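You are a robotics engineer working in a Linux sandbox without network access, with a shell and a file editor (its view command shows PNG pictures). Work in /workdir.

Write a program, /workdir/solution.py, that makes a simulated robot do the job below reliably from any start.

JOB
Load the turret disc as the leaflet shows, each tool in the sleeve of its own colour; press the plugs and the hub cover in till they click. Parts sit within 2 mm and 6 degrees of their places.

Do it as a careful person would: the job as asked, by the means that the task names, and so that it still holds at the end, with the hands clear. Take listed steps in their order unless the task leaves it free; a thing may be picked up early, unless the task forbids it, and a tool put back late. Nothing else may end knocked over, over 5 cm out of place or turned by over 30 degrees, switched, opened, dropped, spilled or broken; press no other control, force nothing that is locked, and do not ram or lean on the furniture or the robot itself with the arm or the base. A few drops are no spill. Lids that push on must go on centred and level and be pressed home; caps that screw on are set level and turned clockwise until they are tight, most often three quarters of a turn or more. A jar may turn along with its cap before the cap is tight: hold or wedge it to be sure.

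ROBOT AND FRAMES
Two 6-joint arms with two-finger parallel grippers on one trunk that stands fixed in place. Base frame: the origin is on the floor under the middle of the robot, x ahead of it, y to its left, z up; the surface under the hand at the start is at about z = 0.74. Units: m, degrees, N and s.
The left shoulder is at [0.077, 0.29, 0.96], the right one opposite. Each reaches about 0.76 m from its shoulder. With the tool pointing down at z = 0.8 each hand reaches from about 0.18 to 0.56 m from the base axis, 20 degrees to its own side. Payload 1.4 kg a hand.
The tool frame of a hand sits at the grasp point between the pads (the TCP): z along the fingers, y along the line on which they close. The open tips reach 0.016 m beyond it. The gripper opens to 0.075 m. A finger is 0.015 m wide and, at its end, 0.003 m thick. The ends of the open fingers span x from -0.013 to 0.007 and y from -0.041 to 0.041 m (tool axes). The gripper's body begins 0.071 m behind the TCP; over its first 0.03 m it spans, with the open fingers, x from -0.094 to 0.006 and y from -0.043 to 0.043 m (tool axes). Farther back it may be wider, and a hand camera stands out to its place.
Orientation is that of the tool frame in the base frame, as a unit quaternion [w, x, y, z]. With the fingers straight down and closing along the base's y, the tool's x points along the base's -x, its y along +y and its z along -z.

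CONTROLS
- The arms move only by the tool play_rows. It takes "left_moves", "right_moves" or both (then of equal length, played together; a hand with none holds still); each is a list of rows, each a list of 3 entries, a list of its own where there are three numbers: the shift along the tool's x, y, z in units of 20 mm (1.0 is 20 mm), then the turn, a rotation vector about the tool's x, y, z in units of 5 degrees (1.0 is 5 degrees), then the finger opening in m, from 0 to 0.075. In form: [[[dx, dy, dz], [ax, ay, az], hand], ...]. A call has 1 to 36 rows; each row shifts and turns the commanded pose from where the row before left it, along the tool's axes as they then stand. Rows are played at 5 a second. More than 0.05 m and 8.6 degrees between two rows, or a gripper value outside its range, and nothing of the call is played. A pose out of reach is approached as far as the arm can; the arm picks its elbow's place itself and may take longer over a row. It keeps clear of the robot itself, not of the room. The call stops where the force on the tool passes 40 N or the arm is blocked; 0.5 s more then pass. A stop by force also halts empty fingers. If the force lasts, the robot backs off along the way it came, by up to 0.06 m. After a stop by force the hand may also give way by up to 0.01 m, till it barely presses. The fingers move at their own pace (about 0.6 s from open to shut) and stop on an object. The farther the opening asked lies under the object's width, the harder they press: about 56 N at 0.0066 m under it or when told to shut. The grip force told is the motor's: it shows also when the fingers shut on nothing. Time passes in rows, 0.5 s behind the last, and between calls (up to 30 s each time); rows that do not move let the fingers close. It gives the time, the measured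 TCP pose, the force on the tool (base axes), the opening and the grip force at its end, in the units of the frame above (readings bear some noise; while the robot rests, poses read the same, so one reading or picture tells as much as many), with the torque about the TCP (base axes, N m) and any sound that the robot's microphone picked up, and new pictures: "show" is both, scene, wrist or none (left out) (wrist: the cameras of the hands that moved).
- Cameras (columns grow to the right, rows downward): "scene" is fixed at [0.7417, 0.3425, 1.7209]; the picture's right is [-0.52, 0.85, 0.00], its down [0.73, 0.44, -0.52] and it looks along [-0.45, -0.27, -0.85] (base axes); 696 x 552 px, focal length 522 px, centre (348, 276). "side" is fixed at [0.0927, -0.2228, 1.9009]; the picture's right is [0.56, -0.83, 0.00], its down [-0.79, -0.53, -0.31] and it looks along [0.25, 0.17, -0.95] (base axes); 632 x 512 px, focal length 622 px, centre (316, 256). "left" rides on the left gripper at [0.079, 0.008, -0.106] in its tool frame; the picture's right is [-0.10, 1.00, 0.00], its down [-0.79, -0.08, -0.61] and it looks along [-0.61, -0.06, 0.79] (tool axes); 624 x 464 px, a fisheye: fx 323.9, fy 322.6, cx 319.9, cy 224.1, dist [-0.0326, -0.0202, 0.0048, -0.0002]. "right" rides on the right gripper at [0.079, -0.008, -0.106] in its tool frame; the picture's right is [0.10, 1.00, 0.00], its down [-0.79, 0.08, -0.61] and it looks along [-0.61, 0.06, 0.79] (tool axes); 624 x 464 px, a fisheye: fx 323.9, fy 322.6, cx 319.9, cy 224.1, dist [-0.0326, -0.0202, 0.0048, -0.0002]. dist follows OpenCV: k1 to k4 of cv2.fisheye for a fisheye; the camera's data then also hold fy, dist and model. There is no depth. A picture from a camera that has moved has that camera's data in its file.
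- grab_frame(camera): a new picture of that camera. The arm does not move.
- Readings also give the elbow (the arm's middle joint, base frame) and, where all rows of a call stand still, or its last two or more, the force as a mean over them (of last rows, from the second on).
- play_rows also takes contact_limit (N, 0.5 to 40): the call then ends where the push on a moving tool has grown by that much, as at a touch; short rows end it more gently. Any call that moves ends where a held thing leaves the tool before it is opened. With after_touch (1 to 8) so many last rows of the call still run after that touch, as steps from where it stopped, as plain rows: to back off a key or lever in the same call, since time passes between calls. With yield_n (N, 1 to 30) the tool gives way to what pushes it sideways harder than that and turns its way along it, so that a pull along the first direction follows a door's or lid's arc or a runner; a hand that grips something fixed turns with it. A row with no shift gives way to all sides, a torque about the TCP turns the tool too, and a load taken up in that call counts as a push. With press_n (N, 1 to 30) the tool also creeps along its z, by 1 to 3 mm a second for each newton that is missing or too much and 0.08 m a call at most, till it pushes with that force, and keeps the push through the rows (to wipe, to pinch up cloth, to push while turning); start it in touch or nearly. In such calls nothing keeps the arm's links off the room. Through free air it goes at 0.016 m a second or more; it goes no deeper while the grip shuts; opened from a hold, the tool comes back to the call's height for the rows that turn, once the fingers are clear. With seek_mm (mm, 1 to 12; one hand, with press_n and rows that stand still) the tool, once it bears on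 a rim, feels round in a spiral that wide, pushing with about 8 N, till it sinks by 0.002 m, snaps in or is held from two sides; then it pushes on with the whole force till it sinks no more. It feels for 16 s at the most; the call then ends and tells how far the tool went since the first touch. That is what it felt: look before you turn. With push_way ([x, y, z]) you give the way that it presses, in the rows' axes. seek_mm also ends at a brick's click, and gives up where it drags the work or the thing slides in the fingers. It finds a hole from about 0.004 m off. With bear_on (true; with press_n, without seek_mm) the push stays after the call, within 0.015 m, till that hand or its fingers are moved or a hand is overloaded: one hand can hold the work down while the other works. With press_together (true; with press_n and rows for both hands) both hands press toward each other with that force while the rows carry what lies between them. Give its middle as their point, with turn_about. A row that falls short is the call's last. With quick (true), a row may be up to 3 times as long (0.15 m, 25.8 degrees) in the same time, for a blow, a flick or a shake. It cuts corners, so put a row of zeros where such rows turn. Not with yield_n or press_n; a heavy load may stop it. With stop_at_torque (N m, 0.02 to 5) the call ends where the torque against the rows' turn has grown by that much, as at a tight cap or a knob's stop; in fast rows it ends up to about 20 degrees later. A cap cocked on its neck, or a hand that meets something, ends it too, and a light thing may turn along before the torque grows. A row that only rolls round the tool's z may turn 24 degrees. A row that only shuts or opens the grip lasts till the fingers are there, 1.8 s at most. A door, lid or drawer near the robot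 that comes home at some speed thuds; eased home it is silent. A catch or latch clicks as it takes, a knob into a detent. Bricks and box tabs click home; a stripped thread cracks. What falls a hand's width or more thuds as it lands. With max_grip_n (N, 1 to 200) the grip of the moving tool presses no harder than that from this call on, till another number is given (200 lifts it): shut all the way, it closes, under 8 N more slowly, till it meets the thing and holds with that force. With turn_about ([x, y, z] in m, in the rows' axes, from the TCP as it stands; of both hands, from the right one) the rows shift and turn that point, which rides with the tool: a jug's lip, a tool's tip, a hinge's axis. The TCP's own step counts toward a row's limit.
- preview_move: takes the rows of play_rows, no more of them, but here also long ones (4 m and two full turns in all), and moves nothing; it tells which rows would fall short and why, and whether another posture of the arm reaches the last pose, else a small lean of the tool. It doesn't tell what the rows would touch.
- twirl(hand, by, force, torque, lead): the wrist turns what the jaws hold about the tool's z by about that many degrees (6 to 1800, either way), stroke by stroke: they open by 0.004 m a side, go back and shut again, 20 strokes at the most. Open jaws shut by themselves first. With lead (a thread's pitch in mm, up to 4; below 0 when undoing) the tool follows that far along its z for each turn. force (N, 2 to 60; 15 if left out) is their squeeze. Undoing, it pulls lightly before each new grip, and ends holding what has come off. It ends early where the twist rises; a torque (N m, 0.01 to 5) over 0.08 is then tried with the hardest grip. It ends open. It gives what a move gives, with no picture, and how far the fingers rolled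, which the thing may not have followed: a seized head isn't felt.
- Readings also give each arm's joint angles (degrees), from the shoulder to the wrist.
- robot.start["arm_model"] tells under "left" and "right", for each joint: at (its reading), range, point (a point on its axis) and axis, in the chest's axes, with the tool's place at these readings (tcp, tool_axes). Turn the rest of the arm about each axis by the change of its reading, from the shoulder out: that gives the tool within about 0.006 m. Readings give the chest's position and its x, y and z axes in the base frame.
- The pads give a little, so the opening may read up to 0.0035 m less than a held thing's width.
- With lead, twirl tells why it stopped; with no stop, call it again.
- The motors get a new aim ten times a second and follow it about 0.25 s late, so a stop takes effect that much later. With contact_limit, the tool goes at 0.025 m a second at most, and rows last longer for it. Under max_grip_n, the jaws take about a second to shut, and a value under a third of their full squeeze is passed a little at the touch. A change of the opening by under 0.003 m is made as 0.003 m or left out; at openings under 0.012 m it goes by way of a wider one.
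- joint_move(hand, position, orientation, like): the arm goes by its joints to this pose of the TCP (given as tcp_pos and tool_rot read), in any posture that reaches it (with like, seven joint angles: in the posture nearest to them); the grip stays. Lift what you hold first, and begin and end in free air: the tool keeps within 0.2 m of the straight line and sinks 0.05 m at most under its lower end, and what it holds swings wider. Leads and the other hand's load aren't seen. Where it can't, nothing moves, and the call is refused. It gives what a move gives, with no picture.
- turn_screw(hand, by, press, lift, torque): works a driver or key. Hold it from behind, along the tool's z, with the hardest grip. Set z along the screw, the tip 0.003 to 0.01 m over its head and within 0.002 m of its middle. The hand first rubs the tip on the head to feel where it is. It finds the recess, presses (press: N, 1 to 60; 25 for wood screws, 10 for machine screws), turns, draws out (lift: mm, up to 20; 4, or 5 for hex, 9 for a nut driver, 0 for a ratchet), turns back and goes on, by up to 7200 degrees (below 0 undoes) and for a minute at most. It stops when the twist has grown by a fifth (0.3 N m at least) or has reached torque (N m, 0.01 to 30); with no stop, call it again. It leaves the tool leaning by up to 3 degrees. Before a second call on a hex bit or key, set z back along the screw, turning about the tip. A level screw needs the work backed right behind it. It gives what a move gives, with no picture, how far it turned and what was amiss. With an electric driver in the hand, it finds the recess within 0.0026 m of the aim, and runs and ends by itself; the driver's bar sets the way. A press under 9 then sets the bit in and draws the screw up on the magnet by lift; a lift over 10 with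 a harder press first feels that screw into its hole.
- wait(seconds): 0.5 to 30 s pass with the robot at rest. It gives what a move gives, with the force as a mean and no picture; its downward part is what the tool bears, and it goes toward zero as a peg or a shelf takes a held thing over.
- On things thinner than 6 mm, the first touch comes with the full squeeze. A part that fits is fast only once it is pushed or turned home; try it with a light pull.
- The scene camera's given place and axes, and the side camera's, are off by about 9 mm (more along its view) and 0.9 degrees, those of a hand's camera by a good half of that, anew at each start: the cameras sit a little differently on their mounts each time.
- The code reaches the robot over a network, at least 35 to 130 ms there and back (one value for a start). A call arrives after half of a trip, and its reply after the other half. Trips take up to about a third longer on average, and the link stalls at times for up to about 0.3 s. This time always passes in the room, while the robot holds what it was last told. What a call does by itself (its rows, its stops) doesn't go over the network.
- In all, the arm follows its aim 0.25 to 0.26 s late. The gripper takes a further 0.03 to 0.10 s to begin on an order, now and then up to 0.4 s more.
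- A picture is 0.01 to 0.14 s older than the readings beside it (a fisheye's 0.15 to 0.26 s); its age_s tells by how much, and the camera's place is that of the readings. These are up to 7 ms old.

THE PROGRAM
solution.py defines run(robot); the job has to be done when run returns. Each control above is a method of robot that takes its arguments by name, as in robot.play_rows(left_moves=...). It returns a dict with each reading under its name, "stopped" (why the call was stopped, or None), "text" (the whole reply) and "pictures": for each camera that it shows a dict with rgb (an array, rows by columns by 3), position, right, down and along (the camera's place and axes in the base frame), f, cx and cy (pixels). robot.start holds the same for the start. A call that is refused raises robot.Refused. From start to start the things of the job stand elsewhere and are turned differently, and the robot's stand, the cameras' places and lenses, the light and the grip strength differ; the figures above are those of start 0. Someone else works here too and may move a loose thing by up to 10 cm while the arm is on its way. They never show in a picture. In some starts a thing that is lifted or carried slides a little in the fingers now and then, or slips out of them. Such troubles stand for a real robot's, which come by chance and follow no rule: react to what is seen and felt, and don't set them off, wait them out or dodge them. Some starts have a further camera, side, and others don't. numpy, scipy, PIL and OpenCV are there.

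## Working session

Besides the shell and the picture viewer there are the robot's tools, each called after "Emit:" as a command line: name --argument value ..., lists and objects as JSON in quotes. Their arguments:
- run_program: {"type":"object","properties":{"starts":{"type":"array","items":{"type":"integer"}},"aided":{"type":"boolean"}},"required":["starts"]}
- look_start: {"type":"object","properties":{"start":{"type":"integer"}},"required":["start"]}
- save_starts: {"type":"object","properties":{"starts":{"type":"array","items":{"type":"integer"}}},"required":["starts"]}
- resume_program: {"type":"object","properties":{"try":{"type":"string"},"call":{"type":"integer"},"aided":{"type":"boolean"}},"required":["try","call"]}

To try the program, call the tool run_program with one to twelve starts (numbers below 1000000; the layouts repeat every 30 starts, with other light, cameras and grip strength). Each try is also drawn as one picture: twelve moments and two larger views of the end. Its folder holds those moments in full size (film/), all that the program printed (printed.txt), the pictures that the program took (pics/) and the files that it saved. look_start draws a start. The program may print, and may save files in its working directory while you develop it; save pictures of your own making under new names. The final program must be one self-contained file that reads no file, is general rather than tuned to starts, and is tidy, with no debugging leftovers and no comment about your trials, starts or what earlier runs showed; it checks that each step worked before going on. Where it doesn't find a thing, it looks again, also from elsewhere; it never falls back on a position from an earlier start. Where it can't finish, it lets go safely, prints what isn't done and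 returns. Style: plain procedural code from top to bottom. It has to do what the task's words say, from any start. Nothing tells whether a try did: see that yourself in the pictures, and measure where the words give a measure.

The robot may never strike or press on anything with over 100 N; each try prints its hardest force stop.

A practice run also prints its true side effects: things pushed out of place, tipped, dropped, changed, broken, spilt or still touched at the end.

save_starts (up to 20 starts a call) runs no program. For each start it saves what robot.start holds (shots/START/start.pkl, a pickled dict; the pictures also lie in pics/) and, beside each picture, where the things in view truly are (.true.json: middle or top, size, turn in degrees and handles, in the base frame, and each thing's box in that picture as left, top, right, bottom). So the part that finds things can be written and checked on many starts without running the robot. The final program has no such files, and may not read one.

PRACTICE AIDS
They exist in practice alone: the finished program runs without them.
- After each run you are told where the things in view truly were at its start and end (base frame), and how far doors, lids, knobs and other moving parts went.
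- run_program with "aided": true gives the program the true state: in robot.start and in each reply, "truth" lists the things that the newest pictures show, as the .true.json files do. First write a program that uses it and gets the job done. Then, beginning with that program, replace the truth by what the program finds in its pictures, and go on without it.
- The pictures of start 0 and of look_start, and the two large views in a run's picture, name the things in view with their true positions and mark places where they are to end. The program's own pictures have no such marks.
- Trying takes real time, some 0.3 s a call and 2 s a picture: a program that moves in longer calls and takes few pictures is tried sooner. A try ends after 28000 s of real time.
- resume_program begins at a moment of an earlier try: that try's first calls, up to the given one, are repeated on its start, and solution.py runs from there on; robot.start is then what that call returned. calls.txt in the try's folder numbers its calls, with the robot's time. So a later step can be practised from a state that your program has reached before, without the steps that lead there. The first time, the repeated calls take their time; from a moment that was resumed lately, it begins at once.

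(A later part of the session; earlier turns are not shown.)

```bash
cd /workdir; cat src/a_math.py src/b_arm.py
```

```text
import numpy as np
import cv2
from scipy.ndimage import gaussian_filter, gaussian_filter1d, maximum_filter
from scipy.optimize import least_squares
from scipy.spatial import ConvexHull
from scipy.spatial.transform import Rotation

DEG = np.pi / 180
HANDS = ("left", "right")
UP = np.array([0.0, 0.0, 1.0])
DOWN = np.diag([-1.0, 1.0, -1.0, 1.0])


# ---------------------------------------------------------------- poses (4 x 4 matrices, or stacks of them)

def unit(v):
    return v / (np.linalg.norm(v, axis=-1, keepdims=True) + 1e-12)


def pose(place=(0, 0, 0), turn=np.eye(3)):
    place, turn = np.asarray(place, float), np.asarray(turn, float)
    out = np.zeros(np.broadcast_shapes(place.shape[:-1], turn.shape[:-2]) + (4, 4))
    out[..., :3, :3], out[..., :3, 3], out[..., 3, 3] = turn, place, 1
    return out


def spin(axis, angle):
    """A turn about the x, y or z axis (0, 1, 2)."""
    i, j = (axis + 1) % 3, (axis + 2) % 3
    out = np.zeros(np.shape(angle) + (4, 4)) + np.eye(4)
    out[..., i, i] = out[..., j, j] = np.cos(angle)
    out[..., j, i], out[..., i, j] = np.sin(angle), -np.sin(angle)
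    return out


def inverse(t):
    back = np.swapaxes(t[..., :3, :3], -1, -2)
    return pose(-(back @ t[..., :3, 3:])[..., 0], back)


def carry(t, points):
    return np.asarray(points) @ np.swapaxes(t[..., :3, :3], -1, -2) + (t[..., None, :3, 3] if t.ndim > 2 else t[:3, 3])


def from_six(v):
    return pose(v[..., :3], Rotation.from_rotvec(v[..., 3:]).as_matrix())


def to_six(t):
    return np.concatenate([t[..., :3, 3], Rotation.from_matrix(t[..., :3, :3]).as_rotvec()], -1)


def raised(t, height):
    return pose(np.multiply.outer(height, UP)) @ t


def wrapped(angle):
    return (angle + np.pi) % (2 * np.pi) - np.pi


def heading(t):
    return np.arctan2(t[..., 1, 0], t[..., 0, 0])


def slant(t):
    return np.arccos(np.clip(t[..., 2, 2], -1, 1))


def distance(a, b):
    """How far apart two poses are, seen from above."""
    return np.linalg.norm((a - b)[:2, 3])


def ring(count, first=0.0):
    angle = first + np.arange(count) * 2 * np.pi / count
    return np.stack([np.cos(angle), np.sin(angle), 0 * angle], 1)


# ---------------------------------------------------------------- arm kinematics

# How near to straight the elbow may be planned, and how near it may be commanded when the arm trails.
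STRAIGHTEST, STRAIGHTEST_COMMAND = -60 * DEG, -69 * DEG


def make_arm(start, hand):
    """Link lengths and joint ranges, with the joints counted from upper arm upright and tool down."""
    model, used = start["arm_model"][hand], [0, 1, 3, 4, 5, 6]
    zero = np.array([0, 0, 90, 90, 90, 0]) * DEG
    chest = pose(start["chest position"])
    frame, points, signs = chest, [], []
    for k, j in enumerate(used):
        axis, point = unit(np.array(model["axis"][j])), np.array(model["point"][j])
        points.append(carry(frame, point))
        signs.append(np.sign((frame[:3, :3] @ axis).sum()))
        frame = frame @ pose(point, Rotation.from_rotvec(axis * (zero[k] - model["at"][j] * DEG)).as_matrix()) @ pose(-point)
    wrist = np.array([points[5][0], points[5][1], points[4][2]])
    links = np.diff([[*points[0][:2], points[1][2]], points[1], points[2], points[3], wrist, carry(frame, model["tcp"])], axis=0)
    limits = np.sort((np.array(model["range"])[used] * DEG - zero[:, None]) * np.array(signs)[:, None], 1)
    commands = limits + [DEG / 2, -DEG / 2]
    limits[2, 0], commands[2, 0] = STRAIGHTEST, STRAIGHTEST_COMMAND
    return dict(hand=hand, base=np.array([*points[0][:2], points[1][2]]), links=links * [1, 0, 1], limits=limits, commands=commands)


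def joint_frames(arm, q):
    frames = [pose(arm["base"]) @ spin(2, q[..., 0])]
    for k, axis in enumerate((1, 1, 1, 0)):
        frames.append(frames[-1] @ pose(arm["links"][k]) @ spin(axis, q[..., k + 1]))
    return frames + [frames[-1] @ spin(2, q[..., 5]) @ pose(arm["links"][4]) @ DOWN]


def forward(arm, q):
    return joint_frames(arm, q)[-1]


def joints_for(arm, tool):
    """Joint angles for a tool pose; NaN where the arm is too short."""
    _, upper, fore, drop, grip = arm["links"]
    wrist = tool @ DOWN @ pose(-grip)
    x, y, z = np.moveaxis(wrist[..., :3, 3] - arm["base"], -1, 0)
    yaw = np.arctan2(y, x)
    m = spin(2, -yaw) @ wrist
    pitch = np.arctan2(m[..., 0, 2], m[..., 2, 2])
    out = np.hypot(x, y) - arm["links"][0, 0] - drop[2] * np.sin(pitch)
    up = z - drop[2] * np.cos(pitch)
    a, b, span = np.linalg.norm(upper), np.linalg.norm(fore), np.hypot(out, up)
    cosine = (a * a + span * span - b * b) / (2 * a * span)
    shoulder = np.arctan2(out, up) - np.arccos(np.where(np.abs(cosine) < 1.002, np.clip(cosine, -1, 1), np.nan))
    forearm = np.arctan2(out - a * np.sin(shoulder), up - a * np.cos(shoulder)) - np.arctan2(fore[0], fore[2])
    return np.stack([yaw, shoulder, forearm - shoulder, wrapped(pitch - forearm), -np.arcsin(np.clip(m[..., 1, 2], -1, 1)),
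                     np.arctan2(m[..., 1, 0], m[..., 1, 1])], -1)


# ---------------------------------------------------------------- where a hand truly is

# Per arm: 6 joint offsets, 4 sags (rad per 100 N m), 6 for the camera's mount, 6 for the arm's foot.
TUNE_MEAN = np.r_[np.zeros(6), 0.04, -0.2, 0.8, 1.7, np.zeros(10), -0.65 * DEG, 0]
TUNE_SPREAD = np.r_[np.array([0.8, 0.8, 0.8, 2, 2, 3]) * DEG, 0.08, 0.15, 0.4, 0.8,
                    0.004, 0.004, 0.007, [0.4 * DEG] * 3, 0.001, 0.001, 0.002, 0.4 * DEG, 0.4 * DEG, 0.01 * DEG]
BACKLASH = 0.12 * DEG
STIFFNESS = np.array([80, 80, 80, 10, 10, 10])


def gravity_load(arm, q):
    frames = joint_frames(arm, q)
    at = [f[..., :3, 3] for f in frames]
    masses = (((at[2] + at[3]) / 2, 1.0, 2), (at[3], 0.5, 3), (at[4], 0.4, 4), ((frames[5] @ [-0.044, 0, -0.1, 1])[..., :3], 0.7, 5))
    return np.stack([sum((np.cross(centre - at[j], -9.81 * kg * UP) * frames[j][..., :3, axis]).sum(-1)
                         for centre, kg, link in masses if link >= j) for j, axis in ((1, 1), (2, 1), (3, 1), (4, 0))], -1)


def joint_error(arm, q, slack, tune):
    error = tune[:6] + 0 * q
    error[..., 1:5] += gravity_load(arm, q) * tune[6:10] / 100
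    error[..., 0] -= BACKLASH * slack
    return error


def foot_error(arm, tune):
    return pose(arm["base"]) @ from_six(tune[16:]) @ pose(-arm["base"])


def modelled_tool(arm, q, slack, tune):
    return foot_error(arm, tune) @ forward(arm, q + joint_error(arm, q, slack, tune))


def camera_mount(arm, tune):
    return arm["mount"] @ from_six(tune[10:16])


def tool_now(arm):
    return arm["nudge"] @ modelled_tool(arm, arm["joints"], arm["slack"], arm["tune"])


def readings_for(arm, tool):
    """The joint readings at which the tool truly has this pose."""
    q = joints_for(arm, inverse(arm["nudge"] @ foot_error(arm, arm["tune"])) @ tool)
    return q - joint_error(arm, q, arm["slack"], arm["tune"])


def joint_room(arm, q):
    room = np.minimum(q - arm["limits"][:, 0], arm["limits"][:, 1] - q).min(-1)
    return np.where(np.isnan(room), -1.0, room)


def push_offsets(arm, q, point):
    """How far each joint must be commanded past its angle for each newton of downward push at a point."""
    frames = joint_frames(arm, q)
    axes = [(frames[min(k, 4)][:3, axis], frames[min(k, 4)][:3, 3]) for k, axis in enumerate((2, 1, 1, 1, 0, 2))]
    return np.array([-np.cross(axis, point - pivot)[2] for axis, pivot in axes]) / STIFFNESS


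def tool_pose(place, facing, lean):
    """A tool pose whose fingers point down and, by lean, toward the compass direction facing."""
    return pose(place) @ spin(2, facing) @ spin(1, -np.asarray(lean)) @ DOWN


def told_camera(picture):
    axes = np.stack([picture["right"], picture["down"], picture["along"]], 1)
    return pose(picture["position"], Rotation.from_matrix(axes).as_matrix())


def told_tool(reply, hand):
    return pose(reply[hand + "_tcp_pos"], Rotation.from_quat(np.roll(reply[hand + "_tool_rot"], -1)).as_matrix())


def take_readings(arm, reply):
    hand = arm["hand"]
    told = told_tool(reply, hand)
    if hand in reply["pictures"]:
        camera = told_camera(reply["pictures"][hand])
        arm["pictures"] += 1
        arm["mount"] = arm["mount"] @ from_six(to_six(inverse(told @ arm["mount"]) @ camera) / arm["pictures"])
        told = camera @ inverse(arm["mount"])
    q = joints_for(arm, told)
    arm["slack"] = np.clip(arm["slack"] + (q[0] - arm["joints"][0]) / BACKLASH, -1, 1)
    arm.update(joints=q, width=reply[hand + "_width"])


def start_arm(start, hand):
    arm, told = make_arm(start, hand), told_tool(start, hand)
    arm.update(side=1 if hand == "left" else -1, tune=TUNE_MEAN.copy(), nudge=np.eye(4), joints=joints_for(arm, told), trail=np.zeros(6),
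               command=joints_for(arm, told), parked=True, slack=0.0, opening=min(start[hand + "_width"], 0.075), held=None, pictures=0, fixes=[], finger_fixes=[],
               mount=inverse(told) @ told_camera(start["pictures"][hand]))
    take_readings(arm, start)
    return arm


# ---------------------------------------------------------------- moving

class Dropped(Exception):
    """The held part has left the hand, or has caught on something and must be let go."""


def rows_along(arm, path, opening):
    tools = forward(arm, np.concatenate([arm["command"][None], path]))
    steps = to_six(inverse(tools[:-1]) @ tools[1:])
    return {arm["hand"] + "_moves": [[(s[:3] / 0.02).tolist(), (s[3:] / (5 * DEG)).tolist(), float(opening)] for s in steps]}


def come_to_rest(job, arm, reply):
    """After a call was cut short, makes the pose that the hand has got to its commanded pose."""
    hand = arm["hand"]
    arm["command"], arm["trail"] = arm["joints"], np.zeros(6)
    try:
        job["robot"].joint_move(hand=hand, position=reply[hand + "_tcp_pos"], orientation=reply[hand + "_tool_rot"],
                                like=reply[hand + "_joint angles"])
    except job["robot"].Refused:
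        job["robot"].wait(seconds=0.5)


def play(job, arm, path, picture=False):
    """Commands these joint angles, one set a row, and returns the last reply. Raises Dropped if the hand has lost its load."""
    path = np.array(list(path) + [path[-1]] * 2 * picture)
    while len(path):
        batch, path = path[:36], path[36:]
        reply = job["robot"].play_rows(**rows_along(arm, batch, arm["opening"]), show="wrist" if picture and not len(path) else "none")
        for each in job["arms"]:
            take_readings(each, reply)
        job["clicked"] |= any(line.startswith("heard") and ("snap" in line or "click" in line) for line in reply["text"].split("\n"))
        arm["command"] = batch[-1]
        note_reply(job, arm, reply)  #dev
        cut_short = reply["stopped"] or "out of reach" in reply["text"]
        if cut_short:
            come_to_rest(job, arm, reply)
        if arm["held"] and (arm["width"] < arm["held_width"] / 2 or "left the tool" in reply["text"]):
            raise Dropped
        if cut_short:
            return dict(play(job, arm, [arm["command"]], True), stopped=reply["stopped"]) if picture else reply
    return reply


def joint_path(arm, stops, pace=1.0):
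    """Joint angles along straight lines through the stops, eased in and out and spaced to suit the rows."""
    fine = np.concatenate([stops[:1]] + [np.linspace(a, b, 40)[1:] for a, b in zip(stops[:-1], stops[1:])])
    tools = forward(arm, fine)
    steps = to_six(inverse(tools[:-1]) @ tools[1:])
    rows = np.maximum(np.linalg.norm(steps[:, :3], axis=1) / 0.04, np.linalg.norm(steps[:, 3:], axis=1) / (7.5 * DEG)) / pace
    rows = np.maximum(rows, np.abs(np.diff(fine[:, 1:4], axis=0)).max(1) / (5.5 * DEG))
    rows = np.r_[0, np.cumsum(rows + 1e-9)]
    count = int(np.ceil(rows[-1])) + 2
    speed = np.minimum(np.minimum(np.arange(1, count + 1), np.arange(count, 0, -1)) / 2.5, 1)
    speed = speed if speed.sum() >= rows[-1] else np.insert(speed, count // 2, 1)
    return np.stack([np.interp(np.cumsum(speed) / speed.sum() * rows[-1], rows, joint) for joint in fine.T], 1)


def set_opening(job, arm, opening, picture=False):
    arm["opening"] = min(opening, 0.075)
    return play(job, arm, [arm["command"]], picture)


def swing(job, arm, stops, picture=False, pace=1.0):
    """Moves through these joint angles, leaving out those that the arm cannot take."""
    stops = [np.clip(q, *arm["commands"].T) for q in stops if not np.isnan(q).any()]
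    return play(job, arm, joint_path(arm, np.array([arm["command"], *stops]), pace), picture)


def round_foot(arm, azimuth, radius, height, turn, lean):
    """A tool pose given about the arm's foot, with the angles in degrees toward the arm's own side."""
    azimuth = arm["side"] * azimuth * DEG
    return tool_pose([*(arm["base"] + radius * ring(1, azimuth)[0])[:2], height], azimuth + arm["side"] * turn * DEG, lean * DEG)
```

```bash
cd /workdir && cat src/c_shapes.py src/d_vision.py
```

```text
# ---------------------------------------------------------------- shapes (sizes in mm, origin at the foot)

TABLE = 0.74
# Red, green and blue once the wood is balanced, then the spreads of saturation, hue and brightness.
PALETTE = dict(any=(95, 90, 82, 0, 0.35, 0.8), wood=(128, 104, 75, 0.12, 0.025, 0.4), grey=(118, 119, 120, 0, 0.025, 0.25),
               steel=(86, 81, 69, 1.0, 0.09, 0.45), dark=(45, 44, 43, 0, 0.045, 0.36), black=(20, 20, 21, 0, 0.06, 0.5),
               red=(140, 50, 44, 0.25, 0.07, 0.4), blue=(48, 84, 155, 0.22, 0.06, 0.4), green=(50, 122, 65, 0.2, 0.05, 0.4),
               white=(165, 162, 156, 0.6, 0.025, 0.28), orange=(155, 78, 29, 0.25, 0.07, 0.4), yellow=(155, 127, 28, 0.22, 0.04, 0.4),
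               gold=(130, 100, 36, 0.3, 0.05, 0.45), rack=(70, 105, 77, 0.12, 0.035, 0.35), paper=(168, 165, 158, 0, 0.04, 0.35),
               cream=(140, 133, 120, 0.6, 0.025, 0.33))
COLOURS = tuple(PALETTE)
LABELS = ("red", "blue", "yellow", "green", "white", "yellow", "orange", "yellow")
STATIONS = pose([0, 0, 0.06]) @ spin(2, np.pi + np.arange(8) * np.pi / 4) @ pose([0.085, 0, 0])
SEAT_HEIGHTS = dict(cover=-0.008, plug=-0.012, holder=-0.036, sleeve=0.008, tool=0.0065)
SHANKS = dict(white=16, orange=20, green=14, red=10, blue=12)
SOCKETS = dict(holder=("holder rack", [(x, y, 6) for x in (-36.3, 36.3) for y in (-74.5, 0, 74.5)]),
               sleeve=("tool rack", [(-29, y, 12) for y in range(-110, 110, 54)]),
               tool=("tool rack", [(31, y, 4) for y in range(-110, 110, 54)]))


def solid(colour, corners, spacing=3.0):
    """A convex solid: its planes, and short pieces of its edges with the two faces that meet there."""
    hull = ConvexHull(np.array(corners) / 1000)
    facet, corner = np.nonzero(hull.neighbors > np.arange(len(hull.neighbors))[:, None])
    faces = hull.equations[np.stack([facet, hull.neighbors[facet, corner]], 1), :3]
    a, b = (hull.points[hull.simplices[facet, (corner + k) % 3]] for k in (1, 2))
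    count = np.maximum(1, np.round(np.linalg.norm(b - a, axis=1) * 1000 / spacing)).astype(int)
    count *= (faces[:, 0] * faces[:, 1]).sum(1) < 0.99999
    edge = np.repeat(np.arange(len(count)), count)
    piece = (b - a)[edge] / count[edge, None]
    middle = (hull.min_bound + hull.max_bound) / 2
    return dict(colour=COLOURS.index(colour), corners=hull.points, planes=np.unique(hull.equations.round(7), axis=0),
                middle=middle, radius=np.linalg.norm(hull.points - middle, axis=1).max(), volume=hull.volume, pieces=piece, faces=faces[edge],
                points=a[edge] + piece * (np.arange(len(edge)) - (np.cumsum(count) - count)[edge] + 0.5)[:, None])


def turned(colour, *profile, at=(0, 0)):
    """A round solid from pairs of diameter and height."""
    sides = 32 if profile[0][0] > 18 else 16
    return solid(colour, np.concatenate([ring(sides) * across / 2 * (1 + 3.3 / sides ** 2) + [*at, z] for across, z in profile]))


def rod(colour, across, low, high, at=(0, 0)):
    return turned(colour, (across, low), (across, high), at=at)


def prism(colour, outline, low, high, spacing=3.0):
    return solid(colour, [(x, y, z) for x, y, *_ in outline for z in (low, high)], spacing)


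def block(colour, x, y, z, spacing=3.0):
    return prism(colour, [(a, b) for a in x for b in y], *z, spacing)


def spot(colour, across, z, at=(0, 0)):
    return rod(colour, across, z - 0.5, z + 0.05, at)


def shape(*solids, unmarked=("any", "steel", "black")):
    """Solids that belong together. The unmarked colours are left out when the shape is searched for."""
    whole = {key: np.concatenate([s[key] for s in solids]) for key in ("corners", "points", "pieces", "faces")}
    middle = (whole["corners"].min(0) + whole["corners"].max(0)) / 2
    return dict(whole, solids=solids, middle=middle, radius=np.linalg.norm(whole["corners"] - middle, axis=1).max(),
                unmarked=unmarked, area=sum(s["radius"] ** 2 * 2 for s in solids if COLOURS[s["colour"]] not in unmarked),
                balance=np.average([s["middle"] for s in solids], 0, [s["volume"] for s in solids]),
                middles=np.array([s["middle"] for s in solids]), radii=np.array([s["radius"] for s in solids]))


def make_shapes():
    """The shapes of the things on the table, by name."""
    shapes = {}
    places, outline = STATIONS[:, :2, 3] * 1000, ring(8, np.pi / 8) * 127.3
    shapes["disc"] = shape(
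        prism("steel", outline, 18, 59.9, 6), prism("grey", outline, 59.5, 60, 6), rod("dark", 150, 0, 18), spot("any", 40.7, 60),
        *[block(colour, (x - 8.6, x + 9.3), (y - 8.4, y + 8.4), (59.5, 60.9)) for colour, (x, y) in zip(LABELS, places * 47 / 85)],
        *[spot("black", 20.2, 60, at) for at in places], *[spot("black", 6, 60, at) for at in places * 1.2],
        unmarked=("any", "steel", "black", "grey", "dark"))
    shapes["table"] = shape(block("wood", (-232, 472), (-650, 650), (-30, 0), 500))
    shapes["platform"] = shape(block("dark", (-200, 165), (-430, 430), (60, 120), 500), *[rod("dark", 100, 120, 260, (60, y)) for y in (-300, 300)])
    shapes["pointer"] = shape(prism("orange", [(-123, 0), (-149.8, 14.4), (-149.8, -14.4)], 0, 52), block("dark", (-140, -70), (-14, 14), (0, 4)))
    shapes["tool rack"] = shape(block("rack", (-56, 56), (-131, 131), (0, 28), 8),
                                *[spot("any", across, 28, at[:2]) for kind, across in (("sleeve", 26), ("tool", 18)) for at in SOCKETS[kind][1]])
    shapes["holder rack"] = shape(block("rack", (-67.7, 67.7), (-107.7, 107.7), (0, 42), 8),
                                  *[spot("black", 21, 42, at[:2]) for at in SOCKETS["holder"][1]])
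    shapes["leaflet"] = shape(solid("paper", [(x + back, y, z) for x, z in ((0, 3), (151, 263)) for y in (-210, 210) for back in (0, 3)], 10))
    shapes["cover"] = shape(rod("dark", 39.5, 0, 8), turned("dark", (54, 8), (54, 20), (50, 22)))
    shapes["plug"] = shape(rod("yellow", 20, 0, 12), rod("yellow", 41.8, 12, 15), turned("yellow", (22, 15), (22, 25.5), (19, 27)))
    shapes["holder"] = shape(
        rod("steel", 20, 0, 36), rod("steel", 5.5, 30, 36, (17, 0)), spot("black", 26, 70),
        prism("dark", [(x, y * side) for x, y in ((21.9, 21.9), (-12.5, 21.9), (-21.9, 12.5)) for side in (1, -1)], 36, 70),
        spot("gold", 6.3, 70, (17, 16.7)), spot("gold", 6.3, 70, (17, -16.7)), unmarked=("steel", "black", "gold"))
    heads = dict(white=[rod("steel", 16, 58, 63), turned("dark", (25, 63), (27.8, 69.5), (1, 85))],
                 orange=[rod("steel", 20, 58, 62), turned("gold", (27.5, 62), (27.5, 74.5), (24.5, 76))],
                 green=[rod("steel", 14.2, 58, 99)],
                 red=[turned("steel", (10, 58), (10, 79), (1, 85.5))],
                 blue=[rod("steel", 12, 58, 61.5), turned("gold", (11.3, 61.5), (11.3, 104), (1, 107.5))])
    for colour, shank in SHANKS.items():
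        shapes[colour + " sleeve"] = shape(rod("steel", 24.6, 0, 26), rod(colour, 31.8, 26, 36), spot("any", shank + 0.5, 36))
        shapes[colour + " tool"] = shape(rod("steel", shank, 0, 44), rod(colour.replace("white", "cream"), shank + 0.2, 44, 58), *heads[colour])
    return shapes


def make_finger(side):
    """A finger in the tool's axes, with its pad at y = 0."""
    tip = [(6.3, 0, 15.8), (6.3, 3.1, 15.8), (-3.8, 0, 15.1), (-3.8, 3.1, 15.1), (-9.6, 0, 10.4)]
    waist = [(6.3, 0, -10.2), (6.3, 7.6, -10.2), (-26.2, 0.35, -10.2), (-26.2, 4, -10.2)]
    root = [(6.3, 0, -58.2), (6.3, 27.4, -58.2), (-88.7, 8.4, -58.2), (-88.7, 25, -58.2)]
    return shape(solid("dark", np.array(tip + waist) * [1, side, 1], 1.5), solid("dark", np.array(waist + root) * [1, side, 1]),
                 block("dark", (-90, 6.3), (0, 28 * side), (-72, -58), 50))


SHAPES = make_shapes()
FINGERS = {side: make_finger(side) for side in (1, -1)}
PALM = shape(block("dark", (-94, 7), (-48, 48), (-101, -58), 20), rod("dark", 62, -195, -101, (-44, 0)))


def make_thing(name, place):
    return dict(name=name, kind=name.split()[-1], shape=SHAPES[name], pose=place, done=False)


def room_round(disc):
    """What stands fixed: the table that bears the disc, the robot's platform and the disc's pointer."""
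    return [make_thing("table", disc), make_thing("platform", pose([0, 0, TABLE])), make_thing("pointer", disc)]


def gripper(tool, width):
    return [dict(name="finger", shape=FINGERS[side], pose=tool @ pose([0, side * width / 2, 0])) for side in (1, -1)] + [
        dict(name="palm", shape=PALM, pose=tool)]


def toward(rays, offsets, radii):
    """For each ray and ball, whether the ray meets it."""
    return rays @ offsets.T > np.where((offsets ** 2).sum(-1) > radii ** 2, np.sqrt(np.abs((offsets ** 2).sum(-1) - radii ** 2)), -9)


def trace(eye, rays, things):
    """For rays from one point: how far they go, the colour they meet and the index of the thing."""
    nearness, colour, owner = np.full(len(rays), 0.1), np.zeros(len(rays), int), np.full(len(rays), -1)
    middles = np.array([carry(thing["pose"], thing["shape"]["middle"]) for thing in things])
    meets = toward(rays, middles - eye, np.array([thing["shape"]["radius"] for thing in things]))
    for k in np.nonzero(meets.any(0))[0]:
        form, place, chosen = things[k]["shape"], things[k]["pose"], np.nonzero(meets[:, k])[0]
        start, ways = (eye - place[:3, 3]) @ place[:3, :3], rays[chosen] @ place[:3, :3]
        near = toward(ways, form["middles"] - start, form["radii"])
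        for j in np.nonzero(near.any(0))[0]:
            planes, index = form["solids"][j]["planes"], chosen[near[:, j]]
            outside = planes[:, :3] @ start + planes[:, 3]
            if outside.max() > 0:
                crossing = -(planes[:, :3] / (outside[:, None] + 1e-12)) @ ways[near[:, j]].T
                enter = crossing[outside > 0].min(0)
                hit = enter > np.maximum(crossing[outside <= 0].max(0), nearness[index])
                nearness[index[hit]], colour[index[hit]], owner[index[hit]] = enter[hit], form["solids"][j]["colour"], k
    return 1 / nearness, colour, owner


# ---------------------------------------------------------------- pictures

def make_lens(picture):
    """A fisheye's figures, with the ray of each pixel."""
    lens = dict(focal=np.array([picture["f"], picture["fy"]]), centre=np.array([picture["cx"], picture["cy"]]),
                bend=np.r_[picture["dist"][::-1], 1], gain=np.ones(3))
    height, width = picture["rgb"].shape[:2]
    flat = (np.stack(np.meshgrid(np.arange(width), np.arange(height)), -1) - lens["centre"]) / lens["focal"]
    angles = np.linspace(0, 1.45, 300)
    angle = np.interp(np.linalg.norm(flat, axis=2), angles * np.polyval(lens["bend"], angles ** 2), angles)[..., None]
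    lens["rays"] = np.concatenate([unit(flat) * np.sin(angle), np.cos(angle)], -1).astype(np.float32)
    lit = cv2.morphologyEx((picture["rgb"].max(2) > 5).astype(np.uint8), cv2.MORPH_CLOSE, np.ones((9, 9)))
    lens["valid"] = cv2.erode(lit, np.ones((9, 9)), borderValue=0)
    return lens


def pixels(view, points):
    lens, local = view["lens"], (points - view["camera"][:3, 3]) @ view["camera"][:3, :3]
    angle = np.minimum(np.arctan2(np.hypot(local[..., 0], local[..., 1]), local[..., 2]), 1.45)[..., None]
    return unit(local[..., :2]) * angle * np.polyval(lens["bend"], angle ** 2) * lens["focal"] + lens["centre"]


def sample(image, at):
    """A picture's values at pixel places given as rows by columns by 2."""
    return cv2.remap(image, at.astype(np.float32), None, cv2.INTER_LINEAR)


def is_valid(view, at):
    valid = view["lens"]["valid"]
    return valid[np.clip(at[..., 1], 0, valid.shape[0] - 1).astype(int), np.clip(at[..., 0], 0, valid.shape[1] - 1).astype(int)] > 0


def tint(rgb):
    """Two figures for the hue and one for the brightness."""
    logs = np.log(rgb + np.float32(8))
    return np.stack([logs[..., 0] - logs[..., 1], logs[..., 2] - logs[..., 1], (logs[..., 0] + logs[..., 1] + logs[..., 2]) / 3])


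TINTS = np.concatenate([tint(np.array(list(PALETTE.values()))[:, :3]), np.array(list(PALETTE.values()))[:, 3:].T]).astype(np.float32)
TRUST = np.array([dict(any=0.4, black=0.4, steel=0.6).get(colour, 1.0) for colour in COLOURS])
TELLING = np.array([dict(any=0, black=0.3, steel=0.3).get(colour, 1.0) for colour in COLOURS])


def likeness(tints, colour):
    """The probability density of tints for a colour (an index, or an array of them)."""
    a, b, bright, saturation, hue, brightness = TINTS[:, colour]
    da, db, noise = tints[0] - a, tints[1] - b, hue ** 2 + 4 * np.exp(-2 * tints[2])
    long = noise + saturation ** 2 * (a * a + b * b)
    miss = (da * da + db * db - (saturation * (da * a + db * b)) ** 2 / long) / noise + ((tints[2] - bright) / brightness) ** 2
    return (1 + miss / 8) ** -5.5 / (np.sqrt(noise * long) * brightness)


def find_edges(view, things, scene, reach):
    """For pieces of the things' visible outlines: the place, the way across in pixels per m, a weight, and the edges seen near by."""
    eye = view["camera"][:3, 3]
    points = np.concatenate([carry(t["pose"], t["shape"]["points"]) for t in things])
    pieces, faces = (np.concatenate([t["shape"][key] @ t["pose"][:3, :3].T for t in things]) for key in ("pieces", "faces"))
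    front = np.einsum("nkc,nc->nk", faces, eye - points) > 0
    keep = (front[:, 0] != front[:, 1]) | (front[:, 0] & ((faces[:, 0] * faces[:, 1]).sum(1) < 0.9))
    keep &= is_valid(view, pixels(view, points))
    points, pieces = points[keep], pieces[keep]
    at, across = pixels(view, points), unit(np.cross(points - eye, pieces))
    along = pixels(view, points + pieces) - at
    normal = unit(along[:, ::-1] * [1, -1])
    scale = ((pixels(view, points + 1e-4 * across) - at) * normal).sum(1)[:, None] / 1e-4 + 1e-6
    rays = points + np.multiply.outer([0, -1.2, 1.2], across / scale) - eye
    far, colour, owner = (x.reshape(3, -1) for x in trace(eye, unit(rays).reshape(-1, 3), things + scene))
    clear, own = far > np.linalg.norm(rays[0], axis=1) - 0.0007, (owner >= 0) & (owner < len(things))
    keep = clear[0] & (clear | own)[1:].all(0) & (colour[1] != colour[2])
    if not keep.any():
        return None
    at, along, normal, colour = at[keep], along[keep], normal[keep], colour[:, keep, None]
    steps = np.arange(-reach - 3, reach + 3.1, 0.5)
    line = at[:, None] + steps[:, None] * normal[:, None]
    profile = sum(sample(view["rgb"], line + k * unit(along)[:, None]).astype(np.float32) for k in (-1, 0, 1)) * view["lens"]["gain"] / 3
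    slope = np.linalg.norm(gaussian_filter1d(profile, 1.5, axis=1, order=1), axis=2)
    tints = tint(gaussian_filter1d(profile, 1.0, axis=1))
    before, after = (likeness(tints, colour[k]) + 0.3 * likeness(tints, 0) for k in (1, 2))
    odds = np.clip(np.log(before / after), -2.5, 2.5)
    change = (odds[:, :-10] + odds[:, 2:-8] - odds[:, 8:-2] - odds[:, 10:]) / 2
    low, peak, high = slope[:, 4:-6], slope[:, 5:-5], slope[:, 6:-4]
    strength = (peak / (1.5 + np.exp(tints[2][:, 5:-5]) / 50)) ** 2
    scores = ((peak >= low) & (peak > high)) * strength / (1 + strength) / (1 + np.exp(1 - change))
    offsets = steps[5:-5] + 0.25 * np.clip((high - low) / np.maximum(2 * peak - low - high, 1e-6), -1, 1)
    best = np.argsort(-scores, axis=1)[:, :4]
    weights = np.minimum(np.linalg.norm(along, axis=1) / 3, 1.5) * TRUST[colour[1:, :, 0]].min(0)
    return points[keep], (across * scale)[keep], weights, np.take_along_axis(offsets, best, 1), np.take_along_axis(scores, best, 1)


def fit(things, views, scene, spread, reach=6, frame=None, blur=0.7):
    """Moves the things as one body till their outlines lie on the pictures' edges.

    spread: how far they may shift and turn in the frame's axes. Returns the share of the outline that was matched,
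    the amount matched, and the pictures' information about those six figures."""
    frame, prior, moved = things[0]["pose"] if frame is None else frame, np.diag(1 / np.square(spread)), np.zeros(6)
    for width in (reach, max(3, 2 * blur), 2 + blur)[:3 if reach > 8 else 2]:
        found = [find_edges(view, things, [t for t in scene + view["hand"] if not any(t is u for u in things)], width) for view in views]
        if not any(found):
            return dict(share=0.0, amount=0.0, information=np.zeros((6, 6)))
        points, across, weights, offsets, scores = (np.concatenate(x) for x in zip(*filter(None, found)))
        across = across @ frame[:3, :3]
        rows, step = np.concatenate([across, np.cross(carry(inverse(frame), points), across)], 1), np.zeros(6)
        for soft in np.geomspace(width / 1.4, blur, 10):
            near = scores * np.exp(-0.5 * ((offsets - (rows @ step)[:, None]) / soft) ** 2)
            matched = weights * near.sum(1) / (near.sum(1) + 0.15)
            weighted = rows.T * matched / max(soft, 1) ** 2
            step = np.linalg.solve(weighted @ rows + prior, weighted @ ((near * offsets).sum(1) / (near.sum(1) + 1e-9)) - prior @ moved)
        for thing in things:
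            thing["pose"] = frame @ from_six(step) @ inverse(frame) @ thing["pose"]
        frame, moved = frame @ from_six(step), moved + step
    return dict(share=matched.sum() / weights.sum(), amount=matched.sum(), information=weighted @ rows)


def support(tints, colour, behind):
    """How much rather the tints are of this colour than of what would show without the thing, from -1 to 1."""
    other = likeness(tints, 0)
    odds = np.clip(np.log((likeness(tints, colour) + 0.1 * other) / (likeness(tints, behind) + 0.5 * other)) / 2, -1, 1)
    return np.where((behind == 0) | (behind == COLOURS.index("paper")), np.minimum(odds, 0.2), odds)


def agreement(thing, views, scene):
    """How well each of the thing's colours shows where it should be seen (-1 to 1), and the area seen in multiples of its own."""
    totals, areas = np.zeros((2, len(COLOURS)))
    for view in views:
        eye, rim = view["camera"][:3, 3], pixels(view, carry(thing["pose"], thing["shape"]["corners"]))
        low, high = np.maximum(rim.min(0), 0).astype(int), np.maximum(rim.max(0) + 1, 0).astype(int)
        stride = int(1 + np.sqrt(np.prod(high - low)) / 50)
        box = slice(low[1], high[1], stride), slice(low[0], high[0], stride)
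        valid = view["lens"]["valid"][box] > 0
        rays = view["lens"]["rays"][box][valid] @ view["camera"][:3, :3].T
        far, colour, owner = trace(eye, rays, [thing])
        behind_far, behind, _ = trace(eye, rays[owner == 0], [t for t in scene + view["hand"] if t is not thing])
        in_front = behind_far > far[owner == 0]
        seen = np.nonzero(owner == 0)[0][in_front]
        weights = (np.minimum(far[seen], 0.3) * stride / view["lens"]["focal"][0]) ** 2
        votes = support(tint(view["rgb"][box][valid][seen] * view["lens"]["gain"]), colour[seen], behind[in_front])
        totals += np.bincount(colour[seen], weights * votes, len(COLOURS))
        areas += np.bincount(colour[seen], weights, len(COLOURS))
    weights = areas ** 0.35 * TELLING
    return weights @ (totals / (areas + 1e-5)) / (weights.sum() + 0.1 * thing["shape"]["area"] ** 0.35), areas.sum() / thing["shape"]["area"]


def make_chart(views, scene, low, high, cell=0.004):
    """A grid over a part of the table, on which the pictures' evidence is gathered when it is asked for."""
    grid = np.stack(np.meshgrid(*[np.arange(a, b, cell) for a, b in zip(low, high)], [0.0], indexing="ij"), -1)[:, :, 0]
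    chart = dict(grid=grid, cell=cell, votes={}, layers={}, views=[])
    for view in views:
        rays = view["lens"]["rays"][::2, ::2]
        far, behind, _ = trace(view["camera"][:3, 3], rays.reshape(-1, 3) @ view["camera"][:3, :3].T, scene + view["hand"])
        far = cv2.erode(far.reshape(rays.shape[:2]).astype(np.float32) * view["lens"]["valid"][::2, ::2], np.ones((3, 3)))
        tints = tint(cv2.blur(view["rgb"], (3, 3))[::2, ::2] * view["lens"]["gain"].astype(np.float32))
        chart["views"].append((view, far, behind.reshape(far.shape).astype(np.uint8), tints))
    return chart


def gather(chart, images, height):
    """The mean of these images, one for each picture, at a height over each cell."""
    points, total, count = (chart["grid"] + height * UP).astype(np.float32), 0, 0.5
    for (view, far, *_), image in zip(chart["views"], images):
        at, away = pixels(view, points), np.linalg.norm(points - view["camera"][:3, 3], axis=2)
        weights = (sample(far, at / 2) > away - 0.003) * np.minimum(1, 0.3 / away) ** 2
        total, count = total + weights * sample(image, at / 2), count + weights
    return (total / count).astype(np.float32)


def layer(chart, colour, height):
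    """The mean evidence for a colour at a height over each cell."""
    if colour not in chart["votes"]:
        chart["votes"][colour] = [support(tints, colour, behind) for *_, behind, tints in chart["views"]]
    if (colour, height) not in chart["layers"]:
        chart["layers"][colour, height] = gather(chart, chart["votes"][colour], height)
    return chart["layers"][colour, height]


def sweep(chart, form, stance, turns, count=30):
    """The likeliest poses for a shape in this stance, from marks just inside and outside its coloured solids."""
    marks = []
    for part in form["solids"]:
        if COLOURS[part["colour"]] not in form["unmarked"]:
            spokes = part["corners"][::max(1, len(part["corners"]) // 16)] - part["middle"]
            half = np.abs(spokes).max(0)
            inset = np.minimum(0.5, 0.005 / half)
            for factor, weight in ((1 - inset, 1.0), (1 + 1.5 * np.minimum(1, 0.005 / half) * [1, 1, 0], -0.4)):
                marks += [(part["colour"], point, weight) for point in carry(stance, part["middle"] + spokes * factor)]
    scores, size = [], chart["grid"].shape[1::-1]
    for turn in turns:
        total = 0
        for colour, point, weight in marks:
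            x, y, z = carry(spin(2, turn), point)
            values = layer(chart, colour, round(z / 0.006) * 0.006)
            moved = cv2.warpAffine(values, np.array([[1, 0, -y / chart["cell"]], [0, 1, -x / chart["cell"]]]), size, borderValue=-0.3)
            total = total + weight * (moved if weight > 0 else np.maximum(moved, 0))
        scores.append(total * 2 / len(marks))
    best, which = np.max(scores, 0), np.argmax(scores, 0)
    peaks = np.argwhere((best == cv2.dilate(best, np.ones((7, 7)))) & (best > 0))
    return [pose(chart["grid"][i, j]) @ spin(2, turns[which[i, j]]) @ stance for i, j in sorted(peaks, key=lambda p: -best[tuple(p)])[:count]]
```

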